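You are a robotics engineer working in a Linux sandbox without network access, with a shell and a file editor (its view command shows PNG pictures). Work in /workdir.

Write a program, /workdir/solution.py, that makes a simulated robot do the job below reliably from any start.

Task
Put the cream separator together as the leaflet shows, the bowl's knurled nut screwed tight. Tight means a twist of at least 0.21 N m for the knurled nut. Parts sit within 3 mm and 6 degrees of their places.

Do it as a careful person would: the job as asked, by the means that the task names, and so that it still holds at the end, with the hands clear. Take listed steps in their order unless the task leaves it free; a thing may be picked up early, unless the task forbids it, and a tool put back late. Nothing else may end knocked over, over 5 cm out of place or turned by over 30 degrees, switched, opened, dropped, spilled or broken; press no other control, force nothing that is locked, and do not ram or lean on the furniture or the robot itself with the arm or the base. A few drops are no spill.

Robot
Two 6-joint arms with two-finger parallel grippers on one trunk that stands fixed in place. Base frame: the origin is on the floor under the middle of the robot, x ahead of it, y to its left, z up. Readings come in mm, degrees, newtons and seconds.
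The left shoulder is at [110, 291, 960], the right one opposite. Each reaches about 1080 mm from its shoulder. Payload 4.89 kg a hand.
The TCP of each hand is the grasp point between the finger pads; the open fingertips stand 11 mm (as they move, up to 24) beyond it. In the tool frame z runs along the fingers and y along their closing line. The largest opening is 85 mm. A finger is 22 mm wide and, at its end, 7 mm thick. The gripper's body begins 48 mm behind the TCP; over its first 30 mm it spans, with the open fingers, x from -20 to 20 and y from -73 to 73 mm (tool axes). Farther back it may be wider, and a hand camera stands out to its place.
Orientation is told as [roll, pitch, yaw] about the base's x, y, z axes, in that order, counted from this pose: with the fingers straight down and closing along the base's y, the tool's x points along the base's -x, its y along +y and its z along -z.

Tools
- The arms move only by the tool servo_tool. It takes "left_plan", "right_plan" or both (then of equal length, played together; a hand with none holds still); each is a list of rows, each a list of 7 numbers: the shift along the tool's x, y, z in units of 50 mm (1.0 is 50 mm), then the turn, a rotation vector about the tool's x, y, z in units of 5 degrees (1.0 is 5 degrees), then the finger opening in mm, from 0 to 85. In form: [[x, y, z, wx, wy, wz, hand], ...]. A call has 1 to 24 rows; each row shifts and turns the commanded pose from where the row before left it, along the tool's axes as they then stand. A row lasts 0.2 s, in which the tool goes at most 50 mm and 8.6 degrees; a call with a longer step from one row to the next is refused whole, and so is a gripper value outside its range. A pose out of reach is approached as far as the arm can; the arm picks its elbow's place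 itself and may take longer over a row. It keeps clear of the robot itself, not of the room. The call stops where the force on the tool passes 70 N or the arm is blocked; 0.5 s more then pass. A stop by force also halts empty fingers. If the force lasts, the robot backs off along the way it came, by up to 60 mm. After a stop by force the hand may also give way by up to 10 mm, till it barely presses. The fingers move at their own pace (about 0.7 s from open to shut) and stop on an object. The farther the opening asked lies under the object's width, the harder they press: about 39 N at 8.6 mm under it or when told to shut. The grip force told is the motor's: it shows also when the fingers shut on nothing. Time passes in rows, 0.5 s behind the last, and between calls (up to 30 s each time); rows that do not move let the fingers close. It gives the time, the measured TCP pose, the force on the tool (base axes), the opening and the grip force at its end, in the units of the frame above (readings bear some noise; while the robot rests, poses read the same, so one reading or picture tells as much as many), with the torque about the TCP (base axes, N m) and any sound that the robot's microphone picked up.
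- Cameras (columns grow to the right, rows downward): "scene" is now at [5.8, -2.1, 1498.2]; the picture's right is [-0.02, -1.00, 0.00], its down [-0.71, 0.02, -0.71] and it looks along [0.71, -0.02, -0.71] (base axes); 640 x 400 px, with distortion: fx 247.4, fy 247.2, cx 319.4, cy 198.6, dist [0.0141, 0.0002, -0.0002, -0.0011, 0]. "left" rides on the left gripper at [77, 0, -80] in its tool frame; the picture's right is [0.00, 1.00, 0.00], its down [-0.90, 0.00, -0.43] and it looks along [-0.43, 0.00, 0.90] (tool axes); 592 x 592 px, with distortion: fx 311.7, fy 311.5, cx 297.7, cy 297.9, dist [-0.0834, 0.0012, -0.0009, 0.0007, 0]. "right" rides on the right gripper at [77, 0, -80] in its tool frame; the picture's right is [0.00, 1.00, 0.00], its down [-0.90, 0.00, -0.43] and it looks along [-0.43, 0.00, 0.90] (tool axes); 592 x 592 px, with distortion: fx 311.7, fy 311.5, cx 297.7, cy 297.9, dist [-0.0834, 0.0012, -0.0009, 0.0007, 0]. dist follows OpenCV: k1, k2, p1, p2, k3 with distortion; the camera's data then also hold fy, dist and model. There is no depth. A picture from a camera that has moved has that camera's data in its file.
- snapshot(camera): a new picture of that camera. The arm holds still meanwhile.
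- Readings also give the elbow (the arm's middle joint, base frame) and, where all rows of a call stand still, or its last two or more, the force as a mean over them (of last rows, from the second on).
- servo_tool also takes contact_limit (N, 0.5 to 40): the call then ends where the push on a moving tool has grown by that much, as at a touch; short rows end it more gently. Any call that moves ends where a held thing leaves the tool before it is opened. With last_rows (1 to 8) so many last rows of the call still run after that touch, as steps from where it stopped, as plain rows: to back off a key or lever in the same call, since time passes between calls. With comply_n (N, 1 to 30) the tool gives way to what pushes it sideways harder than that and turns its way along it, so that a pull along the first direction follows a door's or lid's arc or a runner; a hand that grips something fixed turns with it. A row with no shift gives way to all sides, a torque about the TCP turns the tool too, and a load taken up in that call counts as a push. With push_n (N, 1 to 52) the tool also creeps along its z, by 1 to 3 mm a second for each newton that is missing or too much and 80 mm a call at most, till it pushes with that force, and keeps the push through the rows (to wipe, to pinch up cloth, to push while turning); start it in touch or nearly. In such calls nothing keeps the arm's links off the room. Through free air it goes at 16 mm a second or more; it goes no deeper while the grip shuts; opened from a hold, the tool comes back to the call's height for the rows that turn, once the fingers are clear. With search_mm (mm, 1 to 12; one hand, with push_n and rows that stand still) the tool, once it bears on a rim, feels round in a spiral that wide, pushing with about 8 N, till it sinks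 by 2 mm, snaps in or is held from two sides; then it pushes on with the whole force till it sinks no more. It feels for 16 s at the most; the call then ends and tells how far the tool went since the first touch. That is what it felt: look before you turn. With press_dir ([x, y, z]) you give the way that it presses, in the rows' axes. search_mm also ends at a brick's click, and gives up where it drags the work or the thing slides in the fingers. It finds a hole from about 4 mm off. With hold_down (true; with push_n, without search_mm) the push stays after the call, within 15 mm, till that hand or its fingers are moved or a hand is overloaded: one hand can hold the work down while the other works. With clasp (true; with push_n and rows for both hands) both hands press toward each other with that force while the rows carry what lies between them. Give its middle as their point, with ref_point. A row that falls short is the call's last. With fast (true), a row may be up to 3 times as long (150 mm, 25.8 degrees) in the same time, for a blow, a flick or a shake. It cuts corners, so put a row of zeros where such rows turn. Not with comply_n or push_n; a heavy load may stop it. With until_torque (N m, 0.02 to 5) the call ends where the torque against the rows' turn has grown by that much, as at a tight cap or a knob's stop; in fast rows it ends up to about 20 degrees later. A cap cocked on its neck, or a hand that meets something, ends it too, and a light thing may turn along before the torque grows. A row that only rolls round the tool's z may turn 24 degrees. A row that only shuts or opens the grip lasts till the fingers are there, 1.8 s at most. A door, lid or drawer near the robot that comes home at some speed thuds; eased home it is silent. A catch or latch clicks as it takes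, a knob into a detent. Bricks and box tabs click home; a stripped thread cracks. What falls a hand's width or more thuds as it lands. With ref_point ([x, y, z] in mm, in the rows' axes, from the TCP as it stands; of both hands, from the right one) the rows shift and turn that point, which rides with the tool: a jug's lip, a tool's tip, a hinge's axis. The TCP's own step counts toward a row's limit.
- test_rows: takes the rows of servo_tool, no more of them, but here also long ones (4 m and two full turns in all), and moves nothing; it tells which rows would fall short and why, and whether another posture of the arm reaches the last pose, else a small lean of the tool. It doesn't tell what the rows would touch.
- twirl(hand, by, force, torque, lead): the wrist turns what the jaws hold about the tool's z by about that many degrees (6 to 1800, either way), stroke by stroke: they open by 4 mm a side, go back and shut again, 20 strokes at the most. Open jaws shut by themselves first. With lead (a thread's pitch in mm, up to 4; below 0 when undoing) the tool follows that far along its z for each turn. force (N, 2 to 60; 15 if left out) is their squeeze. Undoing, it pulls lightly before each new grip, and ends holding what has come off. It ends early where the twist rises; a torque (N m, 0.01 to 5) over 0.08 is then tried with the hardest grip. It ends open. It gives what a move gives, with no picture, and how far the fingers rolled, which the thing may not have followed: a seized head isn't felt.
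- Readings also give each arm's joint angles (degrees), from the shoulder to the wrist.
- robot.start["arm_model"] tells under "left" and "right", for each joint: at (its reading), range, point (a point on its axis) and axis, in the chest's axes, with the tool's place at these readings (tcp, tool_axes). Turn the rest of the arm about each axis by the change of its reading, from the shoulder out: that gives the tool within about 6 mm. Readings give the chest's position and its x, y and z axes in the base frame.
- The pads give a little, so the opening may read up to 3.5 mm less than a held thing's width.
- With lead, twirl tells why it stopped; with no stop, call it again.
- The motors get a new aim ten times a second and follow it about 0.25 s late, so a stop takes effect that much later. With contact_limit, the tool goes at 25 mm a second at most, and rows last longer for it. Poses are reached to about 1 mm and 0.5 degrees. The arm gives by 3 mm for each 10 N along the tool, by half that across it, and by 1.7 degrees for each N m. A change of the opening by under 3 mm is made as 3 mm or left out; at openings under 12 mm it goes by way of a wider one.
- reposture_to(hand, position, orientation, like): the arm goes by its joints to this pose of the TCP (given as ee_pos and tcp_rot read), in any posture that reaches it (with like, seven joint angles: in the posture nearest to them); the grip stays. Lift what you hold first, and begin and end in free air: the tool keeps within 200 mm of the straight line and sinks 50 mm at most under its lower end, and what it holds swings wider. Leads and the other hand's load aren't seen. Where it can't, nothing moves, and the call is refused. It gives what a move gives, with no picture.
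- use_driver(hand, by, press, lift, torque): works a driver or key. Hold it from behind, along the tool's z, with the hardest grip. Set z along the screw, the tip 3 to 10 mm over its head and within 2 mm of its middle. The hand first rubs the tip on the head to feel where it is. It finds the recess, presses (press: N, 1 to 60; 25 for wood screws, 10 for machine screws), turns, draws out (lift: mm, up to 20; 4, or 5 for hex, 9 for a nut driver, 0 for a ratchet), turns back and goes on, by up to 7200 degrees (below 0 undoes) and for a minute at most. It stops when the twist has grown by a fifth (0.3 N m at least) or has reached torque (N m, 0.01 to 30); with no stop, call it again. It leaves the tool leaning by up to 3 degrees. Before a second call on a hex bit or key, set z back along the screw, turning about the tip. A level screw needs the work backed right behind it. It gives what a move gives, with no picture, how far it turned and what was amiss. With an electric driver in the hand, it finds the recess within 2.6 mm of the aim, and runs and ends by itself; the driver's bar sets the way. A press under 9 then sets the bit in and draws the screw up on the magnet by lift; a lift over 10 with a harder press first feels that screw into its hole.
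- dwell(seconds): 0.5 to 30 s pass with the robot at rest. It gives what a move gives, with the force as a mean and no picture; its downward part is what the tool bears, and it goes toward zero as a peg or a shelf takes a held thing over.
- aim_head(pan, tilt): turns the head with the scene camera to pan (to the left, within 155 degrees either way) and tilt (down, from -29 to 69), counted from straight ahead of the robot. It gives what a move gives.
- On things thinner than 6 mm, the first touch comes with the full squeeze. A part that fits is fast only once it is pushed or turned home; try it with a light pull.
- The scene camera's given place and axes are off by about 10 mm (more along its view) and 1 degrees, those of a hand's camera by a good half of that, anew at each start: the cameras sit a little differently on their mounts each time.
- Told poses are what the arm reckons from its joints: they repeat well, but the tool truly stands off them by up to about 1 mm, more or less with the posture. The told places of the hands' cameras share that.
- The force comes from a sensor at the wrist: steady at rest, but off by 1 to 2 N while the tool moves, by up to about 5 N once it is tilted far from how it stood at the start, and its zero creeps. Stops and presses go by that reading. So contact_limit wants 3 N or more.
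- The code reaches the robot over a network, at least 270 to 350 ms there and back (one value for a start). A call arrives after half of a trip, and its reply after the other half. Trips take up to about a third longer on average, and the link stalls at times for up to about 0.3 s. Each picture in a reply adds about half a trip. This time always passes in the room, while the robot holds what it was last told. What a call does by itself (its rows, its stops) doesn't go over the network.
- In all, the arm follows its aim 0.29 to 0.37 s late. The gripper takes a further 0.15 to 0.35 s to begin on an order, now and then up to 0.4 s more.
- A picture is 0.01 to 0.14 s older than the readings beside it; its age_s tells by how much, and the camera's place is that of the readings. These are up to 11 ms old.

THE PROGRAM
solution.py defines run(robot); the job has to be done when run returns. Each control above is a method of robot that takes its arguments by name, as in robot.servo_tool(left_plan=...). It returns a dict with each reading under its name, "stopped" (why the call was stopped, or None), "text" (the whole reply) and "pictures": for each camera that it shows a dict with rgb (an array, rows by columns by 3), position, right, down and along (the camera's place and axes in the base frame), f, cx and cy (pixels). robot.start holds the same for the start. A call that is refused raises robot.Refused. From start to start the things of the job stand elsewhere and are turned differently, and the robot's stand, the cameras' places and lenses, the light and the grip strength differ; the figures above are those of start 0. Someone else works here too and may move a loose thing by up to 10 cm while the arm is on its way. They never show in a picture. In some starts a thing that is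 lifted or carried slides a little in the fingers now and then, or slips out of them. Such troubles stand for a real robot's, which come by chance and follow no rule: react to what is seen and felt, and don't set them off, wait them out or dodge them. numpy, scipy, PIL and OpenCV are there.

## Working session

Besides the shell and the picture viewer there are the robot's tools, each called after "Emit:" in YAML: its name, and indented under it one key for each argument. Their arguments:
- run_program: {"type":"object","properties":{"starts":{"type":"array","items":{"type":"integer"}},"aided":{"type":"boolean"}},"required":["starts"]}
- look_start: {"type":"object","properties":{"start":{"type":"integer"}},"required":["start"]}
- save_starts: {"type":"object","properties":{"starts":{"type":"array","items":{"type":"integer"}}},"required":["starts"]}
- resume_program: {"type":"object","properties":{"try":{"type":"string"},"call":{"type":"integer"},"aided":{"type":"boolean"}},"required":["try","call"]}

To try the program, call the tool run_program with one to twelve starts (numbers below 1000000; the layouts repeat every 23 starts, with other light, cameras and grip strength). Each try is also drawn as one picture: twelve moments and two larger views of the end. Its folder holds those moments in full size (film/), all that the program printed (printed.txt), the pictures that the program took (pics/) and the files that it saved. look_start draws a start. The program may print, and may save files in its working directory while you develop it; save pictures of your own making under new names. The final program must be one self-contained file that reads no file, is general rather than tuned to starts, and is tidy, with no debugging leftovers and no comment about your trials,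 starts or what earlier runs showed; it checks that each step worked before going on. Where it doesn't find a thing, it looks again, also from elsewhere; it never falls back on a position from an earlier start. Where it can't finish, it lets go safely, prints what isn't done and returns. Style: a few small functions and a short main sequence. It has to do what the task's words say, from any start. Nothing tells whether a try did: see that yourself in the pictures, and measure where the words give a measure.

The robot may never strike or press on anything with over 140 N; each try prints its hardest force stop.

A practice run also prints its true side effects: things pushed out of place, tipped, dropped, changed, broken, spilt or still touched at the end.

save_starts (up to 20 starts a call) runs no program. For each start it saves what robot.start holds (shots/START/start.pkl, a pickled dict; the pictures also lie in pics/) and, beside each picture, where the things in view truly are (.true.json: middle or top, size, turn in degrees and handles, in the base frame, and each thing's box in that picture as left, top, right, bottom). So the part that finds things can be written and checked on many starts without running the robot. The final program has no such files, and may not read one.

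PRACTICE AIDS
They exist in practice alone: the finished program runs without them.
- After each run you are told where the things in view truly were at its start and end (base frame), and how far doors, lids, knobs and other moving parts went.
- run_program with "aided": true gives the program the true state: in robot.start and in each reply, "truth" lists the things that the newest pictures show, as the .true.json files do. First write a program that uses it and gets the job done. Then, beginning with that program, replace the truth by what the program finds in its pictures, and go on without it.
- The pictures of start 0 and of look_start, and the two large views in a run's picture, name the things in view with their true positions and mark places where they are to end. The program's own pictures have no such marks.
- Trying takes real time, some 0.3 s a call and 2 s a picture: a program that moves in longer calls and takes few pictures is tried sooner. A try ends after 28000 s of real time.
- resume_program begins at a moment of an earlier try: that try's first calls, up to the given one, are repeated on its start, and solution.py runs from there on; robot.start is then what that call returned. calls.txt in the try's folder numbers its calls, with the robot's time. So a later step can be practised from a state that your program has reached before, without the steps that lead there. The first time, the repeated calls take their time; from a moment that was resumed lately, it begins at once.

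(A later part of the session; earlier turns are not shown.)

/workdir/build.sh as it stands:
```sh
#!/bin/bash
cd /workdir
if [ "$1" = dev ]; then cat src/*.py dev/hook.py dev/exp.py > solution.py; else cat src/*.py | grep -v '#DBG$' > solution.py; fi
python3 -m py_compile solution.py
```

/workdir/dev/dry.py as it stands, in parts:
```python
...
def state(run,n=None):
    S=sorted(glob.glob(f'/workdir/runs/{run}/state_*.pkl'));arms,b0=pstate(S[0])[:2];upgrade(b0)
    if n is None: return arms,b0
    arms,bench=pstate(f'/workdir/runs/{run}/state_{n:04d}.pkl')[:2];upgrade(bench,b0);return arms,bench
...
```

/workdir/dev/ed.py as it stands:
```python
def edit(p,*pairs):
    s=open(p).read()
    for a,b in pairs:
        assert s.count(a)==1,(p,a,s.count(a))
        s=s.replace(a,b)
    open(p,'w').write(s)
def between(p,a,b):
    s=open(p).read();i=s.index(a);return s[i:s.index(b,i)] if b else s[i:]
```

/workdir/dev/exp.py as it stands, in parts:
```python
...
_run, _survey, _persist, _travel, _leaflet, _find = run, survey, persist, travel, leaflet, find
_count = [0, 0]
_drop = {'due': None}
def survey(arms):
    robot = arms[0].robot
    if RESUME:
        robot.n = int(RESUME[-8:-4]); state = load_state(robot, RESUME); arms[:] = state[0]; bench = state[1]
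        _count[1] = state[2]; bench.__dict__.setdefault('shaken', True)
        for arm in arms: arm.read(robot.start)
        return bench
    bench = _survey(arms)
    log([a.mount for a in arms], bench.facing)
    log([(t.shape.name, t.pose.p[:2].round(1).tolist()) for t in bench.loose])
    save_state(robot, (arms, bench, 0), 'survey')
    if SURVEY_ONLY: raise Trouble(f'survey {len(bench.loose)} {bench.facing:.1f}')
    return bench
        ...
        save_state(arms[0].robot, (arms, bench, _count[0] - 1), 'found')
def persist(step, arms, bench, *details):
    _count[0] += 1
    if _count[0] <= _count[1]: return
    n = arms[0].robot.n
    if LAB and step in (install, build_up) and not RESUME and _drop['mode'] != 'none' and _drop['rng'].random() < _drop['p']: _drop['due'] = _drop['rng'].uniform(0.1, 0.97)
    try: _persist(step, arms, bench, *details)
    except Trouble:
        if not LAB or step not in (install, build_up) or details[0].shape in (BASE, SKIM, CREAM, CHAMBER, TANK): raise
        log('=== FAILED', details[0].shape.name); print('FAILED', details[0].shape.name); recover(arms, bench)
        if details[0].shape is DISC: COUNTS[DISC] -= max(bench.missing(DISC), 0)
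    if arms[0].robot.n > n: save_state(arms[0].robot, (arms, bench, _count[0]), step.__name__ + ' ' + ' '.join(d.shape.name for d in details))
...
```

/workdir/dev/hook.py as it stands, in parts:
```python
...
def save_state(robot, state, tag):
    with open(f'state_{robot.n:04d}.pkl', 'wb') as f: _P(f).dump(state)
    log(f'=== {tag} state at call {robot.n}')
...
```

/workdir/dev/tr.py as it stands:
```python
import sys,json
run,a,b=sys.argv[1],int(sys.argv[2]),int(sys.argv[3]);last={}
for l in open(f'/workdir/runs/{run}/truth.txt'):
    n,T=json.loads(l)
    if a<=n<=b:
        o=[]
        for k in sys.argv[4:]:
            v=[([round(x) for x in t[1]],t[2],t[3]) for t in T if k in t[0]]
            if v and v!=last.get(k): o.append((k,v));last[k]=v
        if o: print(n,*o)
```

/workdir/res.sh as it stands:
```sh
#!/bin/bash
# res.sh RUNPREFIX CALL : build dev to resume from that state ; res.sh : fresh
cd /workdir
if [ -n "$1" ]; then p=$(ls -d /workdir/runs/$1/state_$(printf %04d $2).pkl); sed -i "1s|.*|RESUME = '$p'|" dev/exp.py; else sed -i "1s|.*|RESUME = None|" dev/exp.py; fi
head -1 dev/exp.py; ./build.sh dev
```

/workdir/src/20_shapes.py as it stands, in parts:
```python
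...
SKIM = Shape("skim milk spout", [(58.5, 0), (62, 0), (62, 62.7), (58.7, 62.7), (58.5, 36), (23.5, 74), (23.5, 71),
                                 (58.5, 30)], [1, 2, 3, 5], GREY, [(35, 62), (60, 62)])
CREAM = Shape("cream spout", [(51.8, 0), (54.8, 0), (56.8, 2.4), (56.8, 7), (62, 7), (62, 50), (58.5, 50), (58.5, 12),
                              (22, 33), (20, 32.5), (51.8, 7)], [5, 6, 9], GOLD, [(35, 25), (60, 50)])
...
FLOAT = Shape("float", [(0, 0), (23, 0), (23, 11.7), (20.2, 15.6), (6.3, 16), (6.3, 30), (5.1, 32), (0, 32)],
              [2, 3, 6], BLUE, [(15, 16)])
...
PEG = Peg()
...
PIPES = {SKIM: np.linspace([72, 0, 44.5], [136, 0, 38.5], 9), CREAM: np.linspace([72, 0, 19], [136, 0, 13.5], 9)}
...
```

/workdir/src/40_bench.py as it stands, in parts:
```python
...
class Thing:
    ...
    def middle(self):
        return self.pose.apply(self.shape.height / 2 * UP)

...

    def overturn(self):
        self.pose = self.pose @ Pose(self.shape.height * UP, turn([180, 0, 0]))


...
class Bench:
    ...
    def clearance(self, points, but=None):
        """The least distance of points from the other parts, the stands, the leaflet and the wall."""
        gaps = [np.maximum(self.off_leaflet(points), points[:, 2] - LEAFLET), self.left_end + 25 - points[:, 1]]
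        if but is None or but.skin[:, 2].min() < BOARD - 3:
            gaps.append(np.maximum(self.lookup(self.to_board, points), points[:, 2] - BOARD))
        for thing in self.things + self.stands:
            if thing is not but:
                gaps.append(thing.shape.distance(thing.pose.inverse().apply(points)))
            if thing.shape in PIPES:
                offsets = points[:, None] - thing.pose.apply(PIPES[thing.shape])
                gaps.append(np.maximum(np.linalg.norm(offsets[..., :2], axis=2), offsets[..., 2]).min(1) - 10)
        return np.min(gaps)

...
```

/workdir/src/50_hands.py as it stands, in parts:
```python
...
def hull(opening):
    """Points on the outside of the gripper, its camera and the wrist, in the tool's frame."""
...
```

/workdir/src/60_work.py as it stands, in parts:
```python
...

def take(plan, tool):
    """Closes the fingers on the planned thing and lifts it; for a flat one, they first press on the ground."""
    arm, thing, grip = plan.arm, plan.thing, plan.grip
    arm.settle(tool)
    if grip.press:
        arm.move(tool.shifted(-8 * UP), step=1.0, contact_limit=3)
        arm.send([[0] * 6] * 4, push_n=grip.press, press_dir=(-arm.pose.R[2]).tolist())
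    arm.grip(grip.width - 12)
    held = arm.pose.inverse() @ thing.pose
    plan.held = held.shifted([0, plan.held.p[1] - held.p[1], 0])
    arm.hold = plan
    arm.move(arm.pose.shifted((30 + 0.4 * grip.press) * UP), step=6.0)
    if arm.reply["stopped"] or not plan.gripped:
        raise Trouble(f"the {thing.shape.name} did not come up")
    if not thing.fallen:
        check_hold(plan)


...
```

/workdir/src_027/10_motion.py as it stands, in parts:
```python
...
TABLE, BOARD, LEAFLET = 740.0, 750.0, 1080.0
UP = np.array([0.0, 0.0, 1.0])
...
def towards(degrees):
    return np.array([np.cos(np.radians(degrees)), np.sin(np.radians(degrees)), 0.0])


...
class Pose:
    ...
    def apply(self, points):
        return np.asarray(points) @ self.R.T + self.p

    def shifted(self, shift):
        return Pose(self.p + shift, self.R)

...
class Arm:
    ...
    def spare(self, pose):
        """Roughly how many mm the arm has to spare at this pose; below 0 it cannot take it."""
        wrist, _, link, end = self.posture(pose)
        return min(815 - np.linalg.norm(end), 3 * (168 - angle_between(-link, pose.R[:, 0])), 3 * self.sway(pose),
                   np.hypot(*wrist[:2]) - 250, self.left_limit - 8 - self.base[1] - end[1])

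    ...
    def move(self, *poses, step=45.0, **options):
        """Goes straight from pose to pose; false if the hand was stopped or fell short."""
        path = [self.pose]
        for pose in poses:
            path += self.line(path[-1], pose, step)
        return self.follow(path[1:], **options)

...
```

View /workdir/runs/028_start1/film.png

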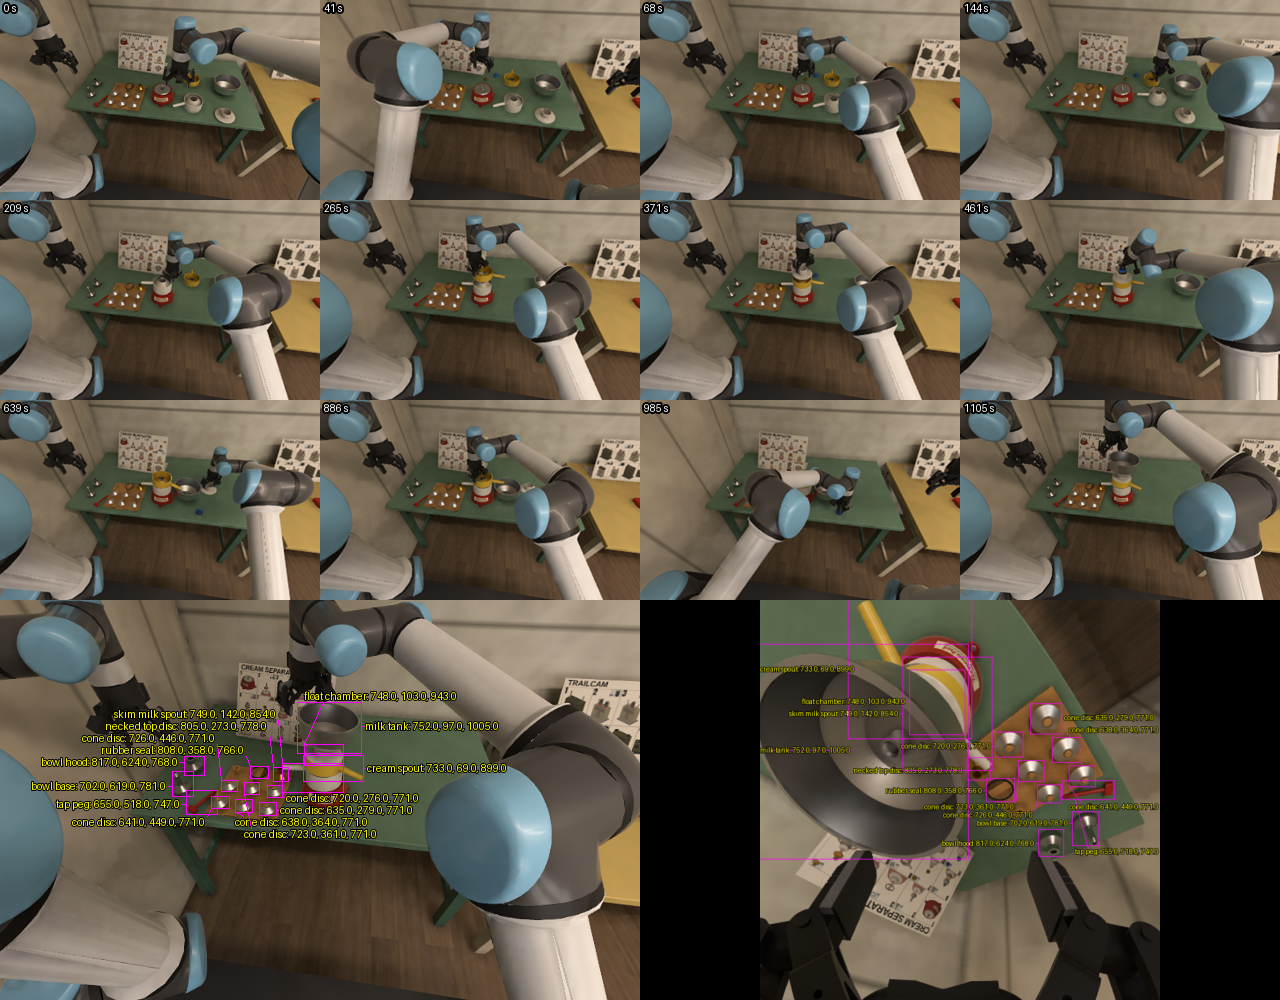

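```bash
cd /workdir; sed -n 259,300p runs/028_start1/log.txt | cut -c1-260; cat dev/show.py | head -30; grep -h "put milk tank" runs/02[2-7]*/log.txt | cut -c1-100 | awk '{print $(NF-8),$(NF-7),$(NF-6),$(NF-5),$(NF-4)}' | head -0; for r in runs/02[2-7]*; do [ -f $r/log.txt ] && grep -h "put milk tank" $r/log.txt | sed -E "s|.*over seat ([-0-9.]+).*|\1|" | tr '\n' ' ' | sed "s|^|$(basename $r): |;s|$|;|"; done
```

```text
plan milk tank right 0 20.0 [13.  0. -0.] -> 10.087313831724053 [13. -0. -0.] [750.43  99.58 951.  ] 0 cost 1 7.5
  #396 servo l t1022.4 [499.5, 479.3, 1100.7] [0.3, 0.0, 0.0] F[0.3, -0.3, -0.1] M[0.05, 0.03, -0.01] w85.3 g0.0   
  #397 servo r t1028.5 [775.2, -190.4, 919.3] [11.3, 0.2, 17.5] F[-0.4, -0.5, -0.8] M[0.08, -0.03, 0.01] w85.3 g0.0   
  #398 servo r t1030.2 [810.7, -152.6, 903.6] [13.0, 0.0, 20.0] F[0.3, -1.6, -0.3] M[0.21, 0.07, 0.02] w85.3 g0.0   
  #399 servo r t1031.9 [811.7, -152.4, 897.7] [13.0, 0.0, 20.0] F[0.0, -1.1, -0.1] M[0.14, 0.01, 0.03] w85.3 g0.0 {'contact_limit': 10}  
  #400 snap right
spot milk tank [781.41 -71.05 740.  ] [-0.13  0.07  0.  ] 0.93 1.0 0.94
  #401 servo r t1034.9 [811.7, -152.4, 897.3] [13.0, 0.0, 20.0] F[0.1, -0.5, -0.5] M[0.07, 0.03, 0.03] w27.9 g0.1   
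  #402 servo r t1039.0 [811.3, -153.2, 838.2] [13.0, 0.0, 20.0] F[-0.1, -0.1, 0.1] M[0.02, 0.0, 0.04] w27.9 g0.1 {'contact_limit': 5}  
  #403 servo r t1041.1 [811.4, -153.1, 838.2] [13.0, 0.0, 19.9] F[0.5, -0.2, -0.5] M[0.06, 0.04, -0.01] w6.1 g23.0   
  #404 servo r t1043.5 [811.4, -153.5, 867.4] [12.7, 0.0, 20.0] F[0.0, -0.3, -3.4] M[-0.12, -0.05, 0.01] w6.1 g23.1   
  #405 snap right
hold milk tank [-2.83 -2.6  -0.52] [ 0.16 -1.02  3.27] 0.9 1.0 0.55
  #406 servo r t1049.1 [765.8, 14.2, 1083.2] [13.5, 1.0, 6.6] F[0.4, -0.7, -3.1] M[-0.08, 0.03, 0.04] w6.1 g22.8   
  #407 servo r t1050.9 [766.3, 15.2, 1072.0] [13.2, 1.0, 7.1] F[0.4, -0.9, -3.2] M[-0.06, 0.04, 0.05] w6.1 g23.4 {'contact_limit': 10}  
  #408 snap right
hold milk tank [-0.09 -0.21 -0.1 ] [-0.09  0.02  0.05] 0.79 1.0 0.55
  guide float chamber [-1.6  -0.63 -0.  ] 0.92 0.11
  #409 servo r t1053.0 [765.4, 15.3, 1066.2] [13.3, 1.0, 6.6] F[0.7, -0.3, -2.8] M[-0.15, 0.08, 0.06] w6.1 g23.0 {'contact_limit': 8}  
  #410 servo r t1056.3 [766.9, 14.3, 1054.9] [13.3, 1.0, 6.5] F[0.5, -0.8, -1.0] M[0.08, 0.03, 0.0] w6.1 g22.6 {'contact_limit': 4} stopped in row 12 (right hand): the force on the tool changed by as much as was asked; the commanded pose now  
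put milk tank [751.56  98.92 956.51] over seat 5.5 short -4 [ 0.5 -0.8 -1. ]
  #411 servo r t1058.3 [766.6, 15.3, 1069.6] [13.1, 1.0, 6.6] F[0.8, -1.1, -3.2] M[-0.04, 0.08, 0.05] w6.1 g23.0   
  #412 snap right
hold milk tank [0.21 0.19 0.1 ] [ 0.08 -0.03 -0.1 ] 0.8 1.0 0.55
  guide float chamber [0.5  1.73 0.  ] 0.77 0.1
  #413 servo r t1060.3 [765.5, 14.8, 1066.6] [13.1, 1.0, 6.6] F[0.4, -1.2, -3.2] M[-0.01, 0.04, 0.04] w6.1 g22.9 {'contact_limit': 8}  
  #414 servo r t1063.6 [765.9, 15.0, 1055.3] [13.5, 1.3, 7.0] F[0.0, -0.9, -2.3] M[-0.01, 0.0, 0.03] w6.1 g22.9 {'contact_limit': 4} stopped in row 11 (right hand): the force on the tool changed by as much as was asked; the commanded pose now  
  #415 servo r t1069.7 [766.5, 11.4, 1043.9] [15.2, 2.4, 5.3] F[0.7, -0.6, -1.4] M[0.04, 0.08, 0.0] w6.1 g23.2 {'push_n': 6, 'search_mm': 3, 'press_dir': [-0.02268733357278136, -0.2333852771955896, 0.972119641445278]} stopped in row 3 (right hand): it sank and
  #416 servo r t1071.4 [767.0, 11.2, 1045.2] [15.2, 2.3, 5.3] F[0.5, -0.6, -2.5] M[0.06, 0.03, 0.0] w6.1 g22.7 {'contact_limit': 4}  
put milk tank [751.25  99.31 949.97] over seat -4.3 short -4 [ 0.5 -0.6 -2.5]
  #417 servo r t1073.4 [767.1, 11.2, 1045.3] [15.2, 2.3, 5.3] F[-0.1, -0.5, -1.0] M[0.1, 0.02, 0.02] w27.9 g0.0   
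  #418 servo r t1075.8 [767.0, 11.0, 1085.7] [15.2, 2.3, 5.3] F[0.0, -0.9, -0.9] M[0.14, 0.02, 0.02] w27.9 g0.0   
  #419 servo r t1077.8 [766.4, 10.9, 1115.4] [15.2, 2.1, 5.2] F[0.2, -0.5, -0.7] M[0.08, 0.04, 0.03] w84.8 g0.2   
  #420 servo r t1079.4 [766.5, 10.9, 1115.4] [15.2, 2.1, 5.2] F[0.2, -0.6, -0.6] M[0.1, 0.04, 0.03] w84.8 g0.0   
  #421 snap right
sits milk tank [-2.36  2.08  4.42] [ 6.01  4.53 -4.38] 0.83 1.0 0.95
  #422 servo r t1085.2 [715.8, 73.8, 1104.4] [0.3, -0.3, 117.0] F[0.3, -0.6, -0.6] M[0.07, 0.04, 0.01] w84.8 g0.1   
  #423 snap right
sits milk tank [-2.3   2.23  4.13] [ 6.08  4.35 -1.37] 0.88 1.0 0.94
  #424 servo r t1092.7 [715.4, 73.1, 1104.5] [-0.1, -0.1, -42.9] F[0.3, 0.0, -0.7] M[0.01, 0.06, 0.01] w84.8 g0.1   
  #425 snap right
sits milk tank [-2.24  2.4   3.8 ] [ 5.82  4.6  -5.27] 0.9 1.0 0.93
import sys,pickle,cv2,numpy as np,glob
from PIL import Image
# show.py run n1 n2 [run2 n ...] [crop=x0,y0,x1,y1] [sc=]
crop=(0,0,592,592);sc=1;ims=[]
for a in sys.argv[1:]:
    if 'start' in a: run='/workdir/runs/'+a;continue
    if a.startswith('crop='): crop=tuple(map(int,a[5:].split(',')));continue
    if a.startswith('sc='): sc=float(a[3:]);continue
    im=cv2.imdecode(pickle.load(open(f'{run}/v{int(a):04d}.pkl','rb'))[2],1)[::-1,::-1]
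    im=im[crop[1]:crop[3],crop[0]:crop[2]];im=cv2.resize(im,None,fx=sc,fy=sc,interpolation=cv2.INTER_CUBIC if sc>1 else cv2.INTER_AREA)
    im=np.ascontiguousarray((255*(im/255)**.7).astype(np.uint8));cv2.putText(im,run.split('start')[1]+':'+a,(4,14),0,.5,(255,255,0),1);ims.append(im)
x=y=h=w=0;S=np.zeros((4000,1500,3),np.uint8)
for im in ims:
    if x+im.shape[1]>1500: x=0;y+=h;h=0
    S[y:y+im.shape[0],x:x+im.shape[1]]=im;x+=im.shape[1];h=max(h,im.shape[0]);w=max(w,x)
Image.fromarray(S[:y+h,:w]).save('/workdir/pics/m.png')
022_start10: -0.0 ;022_start13: -0.5 ;022_start14: -0.5 ;022_start22: -0.5 ;022_start9: -0.5 ;025_start23: -0.5 ;025_start24: -0.3 ;025_start25: 0.2 ;025_start27: -0.3 ;025_start28: -0.4 ;025_start29: -0.1 ;025_start30: -1.3 ;025_start31: 0.1 ;025_start33: -0.5 ;025_start34: -0.1 ;027_start1: 12.7 6.5 -3.1 ;027_start2: 0.1 ;027_start21: 0.2 ;027_start6: 11.4 -1.8 ;027_start9: -0.4 ;
```

```bash
cd /workdir/dev; python3 show.py 028_start1 405 408 412 421 425 sc=0.8; grep -h -B12 "put milk tank" ../runs/025_start2[3-9]/log.txt ../runs/025_start3*/log.txt ../runs/027_start{2,21,9}/log.txt | grep -E "hold|guide|put" | cut -c1-120 | head -60; python3 tr.py 028_start1 390 428 "milk tank" "float" "float chamber" "cream spout"
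```

```text
hold milk tank [ 3.24  1.15 -0.34] [-0.16  0.92  2.8 ] 0.86 1.0 0.49
hold milk tank [ 0.12  0.   -0.19] [0.01 0.01 0.04] 0.88 1.0 0.49
  guide float chamber [-0.46  0.04 -0.  ] 0.91 0.16
put milk tank [749.88   0.09 950.62] over seat -0.5 short -4 [-0.7  0.2 -1.7]
hold milk tank [ 3.61  1.93 -1.01] [-0.07  1.35  4.83] 0.83 1.0 0.49
hold milk tank [0.02 0.34 0.01] [0.16 0.03 0.06] 0.79 1.0 0.48
  guide float chamber [-1.54 -0.61 -0.  ] 0.9 0.14
put milk tank [750.35 101.04 950.69] over seat -0.3 short -4 [-0.1  0.4 -1. ]
hold milk tank [-0.67  0.06  0.3 ] [-0.26 -0.49 -0.78] 0.9 1.0 0.49
hold milk tank [-0.12  0.71 -0.23] [0.23 0.05 0.07] 0.92 1.0 0.49
  guide float chamber [-0.34  0.02 -0.  ] 0.92 0.12
put milk tank [750.1  -50.15 951.19] over seat 0.2 short -4 [ 0.2  0.7 -1.8]
hold milk tank [ 1.03 -2.71 -0.27] [ 0.41  0.51 -2.25] 0.83 1.0 0.48
hold milk tank [-0.19  0.3  -0.03] [ 0.   -0.02  0.08] 0.83 1.0 0.48
  guide float chamber [-0.28 -0.55 -0.  ] 0.93 0.13
put milk tank [751.06 -50.26 951.01] over seat -0.3 short -4 [ 1.6 -0.9 -3. ]
hold milk tank [-2.4   1.72 -1.34] [ 0.67 -0.65 -1.93] 0.87 1.0 0.51
hold milk tank [-0.15  0.09 -0.15] [ 0.01  0.06 -0.01] 0.84 1.0 0.51
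  guide float chamber [-0.85 -0.25 -0.  ] 0.92 0.11
put milk tank [750.06 -50.84 950.8 ] over seat -0.4 short -4 [ 0.7 -0.1 -0.5]
hold milk tank [ 0.21  1.49 -1.96] [0.87 0.09 0.2 ] 0.91 1.0 0.53
hold milk tank [-0.06  0.34 -0.12] [0.12 0.05 0.06] 0.92 1.0 0.53
  guide float chamber [0.7  0.28 0.  ] 0.86 0.1
put milk tank [750.08  -0.37 950.59] over seat -0.1 short -4 [ 2.   0.4 -3. ]
hold milk tank [-1.63 -2.68 -1.35] [ 0.95  0.37 -3.99] 0.91 1.0 0.58
hold milk tank [-0.26  0.25 -0.08] [0.04 0.11 0.05] 0.91 1.0 0.58
  guide float chamber [-0.47  0.03 -0.  ] 0.88 0.11
put milk tank [799.6   49.18 950.95] over seat -1.3 short -4 [-1.4  0.7 -1.8]
hold milk tank [-0.6  -0.74 -1.01] [-0.4   0.27  0.06] 0.88 1.0 0.51
hold milk tank [0.38 0.17 0.12] [-0.   -0.13 -0.13] 0.85 1.0 0.51
  guide float chamber [1.17 0.53 0.  ] 0.92 0.11
put milk tank [750.45 -99.21 951.2 ] over seat 0.1 short -4 [ 0.7  0.8 -2.1]
hold milk tank [-1.62  0.51 -0.91] [-0.25  0.54  0.54] 0.87 1.0 0.48
hold milk tank [ 0.17  0.26 -0.06] [ 0.04 -0.09 -0.04] 0.77 1.0 0.48
  guide float chamber [-0.47 -0.51 -0.  ] 0.89 0.12
put milk tank [800.49  -0.04 950.97] over seat -0.5 short -4 [-0.9 -0.3 -1.7]
hold milk tank [-2.9   1.34 -0.66] [ 0.28 -0.65 -3.47] 0.93 1.0 0.52
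hold milk tank [0.01 0.   0.09] [0.02 0.01 0.01] 0.95 1.0 0.52
  guide float chamber [-0.31 -0.29 -0.  ] 0.88 0.12
put milk tank [750.86 -49.74 950.75] over seat -0.1 short -4 [-0.9  1.6 -1.1]
hold milk tank [-0.74 -2.06 -0.45] [-0.42 -0.65  1.16] 0.81 1.0 0.54
hold milk tank [ 0.14  0.21 -0.09] [ 0.27  0.04 -0.06] 0.9 1.0 0.55
  guide float chamber [-0.47  1.84  0.  ] 0.79 0.09
put milk tank [750.57 -49.45 951.06] over seat 0.1 short -4 [ 0.7 -0.2 -1.6]
hold milk tank [ 0.26 -0.79 -0.33] [-0.09  0.14 -0.19] 0.83 1.0 0.5
hold milk tank [ 0.08 -0.1  -0.04] [-0.08 -0.03 -0.02] 0.78 1.0 0.5
  guide float chamber [-1.12 -0.98 -0.  ] 0.16 0.12
put milk tank [799.85  -0.13 951.  ] over seat 0.2 short -4 [-0.3 -0.2 -1.6]
hold milk tank [ 3.98  0.95 -0.85] [0.17 0.81 2.52] 0.85 1.0 0.5
hold milk tank [0.12 0.36 0.08] [ 0.09 -0.02  0.13] 0.87 1.0 0.49
  guide float chamber [-0.5  -0.25 -0.  ] 0.89 0.12
put milk tank [751.26   0.09 950.49] over seat -0.4 short -4 [ 0.2  0.  -1.2]
395 ('milk tank', [([782, -71, 791], 0, 139.0)]) ('float', [([751, 100, 939], 0, -91.0), ([750, 100, 943], 0, 151.0)]) ('float chamber', [([751, 100, 939], 0, -91.0)]) ('cream spout', [([750, 60, 898], 0, -90.0)])
405 ('milk tank', [([778, -75, 820], 1, 143.0)])
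408 ('milk tank', [([750, 100, 1025], 0, 130.0)]) ('float', [([749, 99, 943], 8, -106.0), ([753, 98, 946], 8, 140.0)]) ('float chamber', [([749, 99, 943], 8, -106.0)]) ('cream spout', [([735, 64, 899], 8, -106.0)])
412 ('milk tank', [([751, 100, 1022], 0, 130.0)]) ('float', [([750, 102, 943], 7, -108.0), ([754, 100, 946], 7, 139.0)]) ('float chamber', [([750, 102, 943], 7, -108.0)]) ('cream spout', [([734, 67, 899], 7, -107.0)])
421 ('milk tank', [([752, 97, 1005], 7, 129.0)]) ('float', [([748, 103, 943], 7, -109.0), ([751, 100, 946], 7, 139.0)]) ('float chamber', [([748, 103, 943], 7, -109.0)]) ('cream spout', [([733, 69, 899], 7, -109.0)])
```

View /workdir/pics/m.png

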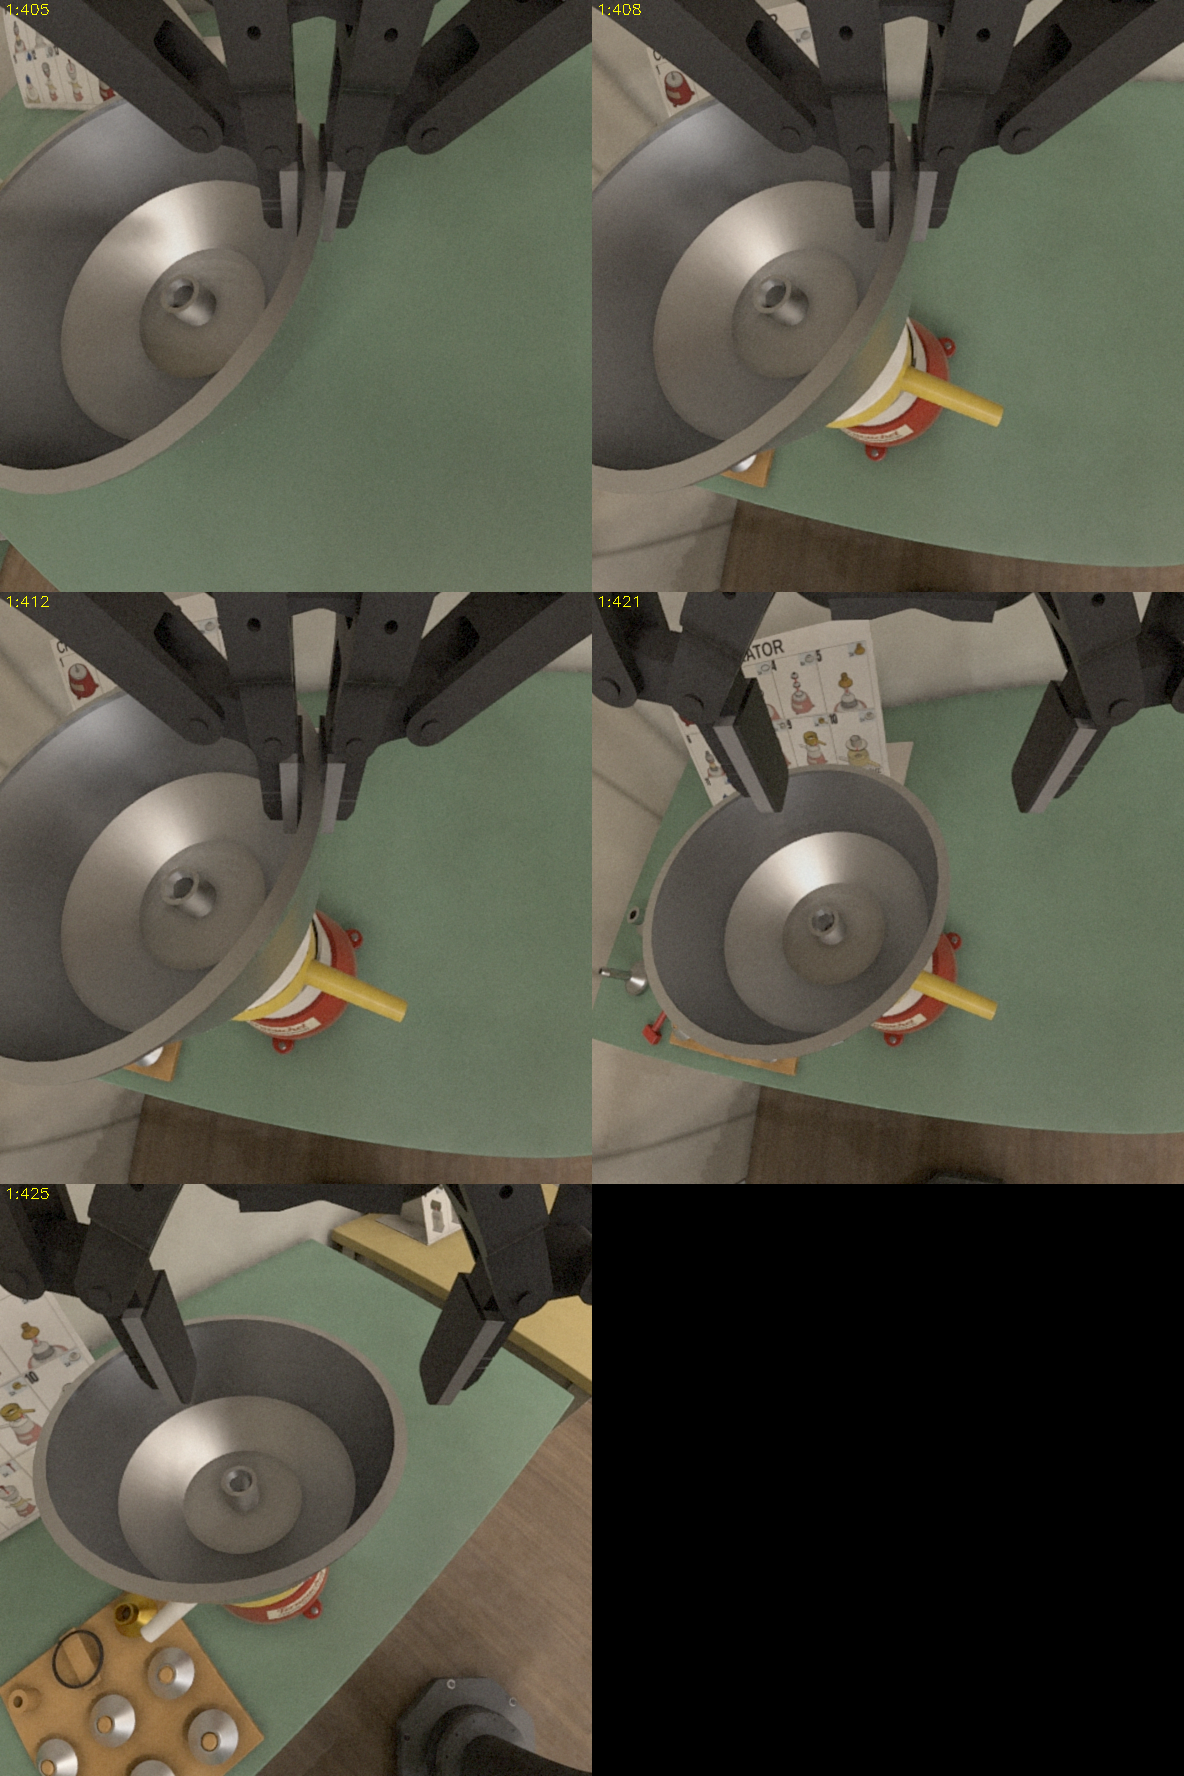

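```bash
cd /workdir/dev; python3 - <<'E'
from ed import edit
edit('../src/40_bench.py',("""            if thing.shape in PIPES:
                offsets = points[:, None] - thing.pose.apply(PIPES[thing.shape])
                gaps.append(np.maximum(np.linalg.norm(offsets[..., :2], axis=2), offsets[..., 2]).min(1) - 10)
""","""            if thing.shape in PIPES:
                gaps.append(thing.off_pipe(points))
"""),("""    def overturn(self):
""","""    def off_pipe(self, points):
        \"\"\"How far points are from a spout's pipe and from the room under it.\"\"\"
        offsets = points[:, None] - self.pose.apply(PIPES[self.shape])
        return np.maximum(np.linalg.norm(offsets[..., :2], axis=2), offsets[..., 2]).min(1) - 10

    def overturn(self):
"""))
edit('../src/60_work.py',('''def take(plan, tool):
''','''def draw_out(bench, plan):
    """Draws a held thing out from under the pipes of the tower, so that it does not lift them."""
    arm, skin = plan.arm, plan.thing.skin
    spouts = [spout for spout in bench.stack if spout.shape in PIPES and plan.thing.middle[2] < TABLE + 70]
    load = np.vstack([skin, arm.pose.apply(hull(arm.width))])
    for reach, way in product(range(0, 150, 10), range(0, 360, 20)):
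        shift = reach * towards(way) + 3 * UP
        if all(spout.off_pipe(skin + shift).min() > 12 for spout in spouts):
            if not reach:
                return
            if arm.spare(arm.pose.shifted(shift + 30 * UP)) > 3 and bench.clearance(load + shift) > 2:
                log('draw out', shift) #DBG
                arm.move(arm.pose.shifted(3 * UP), arm.pose.shifted(shift), step=4.0, contact_limit=8)
                return


def take(bench, plan, tool):
'''),("""    arm.hold = plan
    arm.move(arm.pose.shifted((30""","""    arm.hold = plan
    draw_out(bench, plan)
    arm.move(arm.pose.shifted((30"""),("    take(plan, tool)\n    return True","    take(bench, plan, tool)\n    return True"))
E
python3 lint.py; grep -n "=== " ../runs/028_start1/log.txt; cd ..; echo '{"modes": ["tower"], "bowl": 0.7, "tower": 0.5, "tip": 0, "cap": 100}' > dev/lab.json;  ./res.sh 028_start1 395
```

```text
unused globals {'run', 'AllRound'}
unused methods set() unused attrs set()
long [] lines 2056
big [('hunt', 24), ('survey', 24), ('screw_nut', 25), ('__init__', 23)]
160:=== build_up skim milk spout state at call 324
199:=== build_up cream spout state at call 352
226:=== build_up float chamber state at call 371
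258:=== build_up float state at call 395
RESUME = '/workdir/runs/028_start1/state_0395.pkl'
```

```bash
cd /workdir/dev; python3 - <<'E'
from ed import edit
edit('exp.py',("""def persist(step, arms, bench, *details):
    _count[0] += 1
""","""def persist(step, arms, bench, *details):
    if _drop.get('inside'):
        _persist(step, arms, bench, *details); save_state(arms[0].robot, (arms, bench, _count[0] - 1), 'nested ' + details[0].shape.name); return
    _drop['inside'] = True
    try: persist_outer(step, arms, bench, *details)
    finally: _drop['inside'] = False
def persist_outer(step, arms, bench, *details):
    _count[0] += 1
"""),("_count[1] = state[2];","_count[1] = json.load(open('/workdir/dev/lab.json')).get('count', state[2]);"))
E
cd ..; echo '{"modes": ["tower"], "bowl": 0.7, "tower": 0.5, "tip": 0, "cap": 100, "count": 9}' > dev/lab.json;  ./res.sh 028_start1 395; head -3 runs/028_start1/calls.txt | cut -c1-200; tail -2 runs/028_start1/calls.txt | cut -c1-200; head -2 runs/028_start1/log.txt
```

```text
RESUME = '/workdir/runs/028_start1/state_0395.pkl'
1 4.0 s servo_tool
2 7.2 s servo_tool
3 7.5 s snapshot
427 1099.7 s servo_tool
428 1104.8 s servo_tool
MODE tower
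  #208 servo r t537.4 [747.3, 98.8, 1013.3] [0.1, 0.1, 36.7] F[0.9, 0.2, -0.6] M[-0.04, 0.13, 0.01] w85.3 g0.0   
```

Emit:
resume_program:
  try: "028_start1"
  call: 395
  aided: true

```text
start 1: the program ran to its end; ended at 1172 s after 59 calls; force stops 0; side effects: none; picture: runs/029_start1/film.png
truly, at the start (base frame, mm): bowl base middle [702.0, 619.0, 781.0], turned -9.0 degrees; rubber seal middle [808.0, 358.0, 766.0], turned -92.0 degrees; cone disc middle [635.0, 279.0, 771.0], turned -92.0 degrees; cone disc middle [638.0, 364.0, 771.0], turned -92.0 degrees; cone disc middle [641.0, 449.0, 771.0], turned -92.0 degrees; cone disc middle [720.0, 276.0, 771.0], turned -92.0 degrees; cone disc middle [723.0, 361.0, 771.0], turned -92.0 degrees; cone disc middle [726.0, 446.0, 771.0], turned -92.0 degrees; necked top disc middle [805.0, 273.0, 778.0], turned -92.0 degrees; bowl hood middle [817.0, 624.0, 768.0], turned -49.0 degrees; skim milk spout middle [680.0, -79.0, 777.0], turned -69.0 degrees; cream spout middle [991.0, -115.0, 765.0], turned -3.0 degrees; float chamber middle [635.0, -322.0, 763.0], turned -139.0 degrees; float middle [1015.0, 16.0, 756.0], turned 162.0 degrees; milk tank middle [870.0, -352.0, 791.0], turned 106.0 degrees; tap peg middle [655.0, 518.0, 747.0], turned -115.0 degrees
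truly, at the end (base frame, mm): bowl base middle [702.0, 619.0, 781.0], turned -9.0 degrees; rubber seal middle [808.0, 358.0, 766.0], turned -92.0 degrees; cone disc middle [635.0, 279.0, 771.0], turned -92.0 degrees; cone disc middle [638.0, 364.0, 771.0], turned -92.0 degrees; cone disc middle [641.0, 449.0, 771.0], turned -92.0 degrees; cone disc middle [720.0, 276.0, 771.0], turned -92.0 degrees; cone disc middle [723.0, 361.0, 771.0], turned -92.0 degrees; cone disc middle [726.0, 446.0, 771.0], turned -92.0 degrees; necked top disc middle [805.0, 273.0, 778.0], turned -92.0 degrees; bowl hood middle [817.0, 624.0, 768.0], turned -49.0 degrees; skim milk spout middle [751.0, 139.0, 854.0], turned -91.0 degrees; cream spout middle [750.0, 60.0, 898.0], turned -90.0 degrees; float chamber middle [750.0, 99.0, 939.0], turned -91.0 degrees; milk tank middle [750.0, 99.0, 1002.0], turned 149.0 degrees; tap peg middle [750.0, 99.0, 1027.0], turned 90.0 degrees; knurled nut middle [959.0, 99.0, 746.0], turned -44.0 degrees
The separator is put together.
```

```bash
cd /workdir; grep -E "draw out|put |sits" runs/029_start1/log.txt | cut -c1-160; cd dev; python3 - <<'E'
from ed import edit
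edit('exp.py',("_drop['rng'].random() < _drop['p']:","_drop['rng'].random() < _drop['p'] * {SKIM: 2, CREAM: 2, FLOAT: 0.5, PEG: 0.6}.get(details[0].shape, 1):"))
E
cd ..; echo '{"modes": ["tower"], "bowl": 0.7, "tower": 0.45, "tip": 0, "cap": 430}' > dev/lab.json;  ./res.sh; rm -rf src_030; cp -r src src_030
```

```text
draw out [-45.   -77.94   3.  ]
put milk tank [750.31  98.65 950.75] over seat -0.1 short -4 [ 0.2  0.6 -0.7]
sits milk tank [-0.04 -1.12  0.23] [-0.02  0.1  -0.32] 0.88 1.0 0.94
put tap peg [750.03  98.36 967.1 ] over seat 0.0 short -4 [ 0.7 -1.6  1.4]
sits tap peg [ 0.1   0.26 -0.28] [-0.06 -0.04  0.12] 0.7 0.57 1.0
sits tap peg [-0.3   0.37 -0.14] [ 0.06 -0.2  -0.96] 0.61 0.69 1.0
RESUME = None
```

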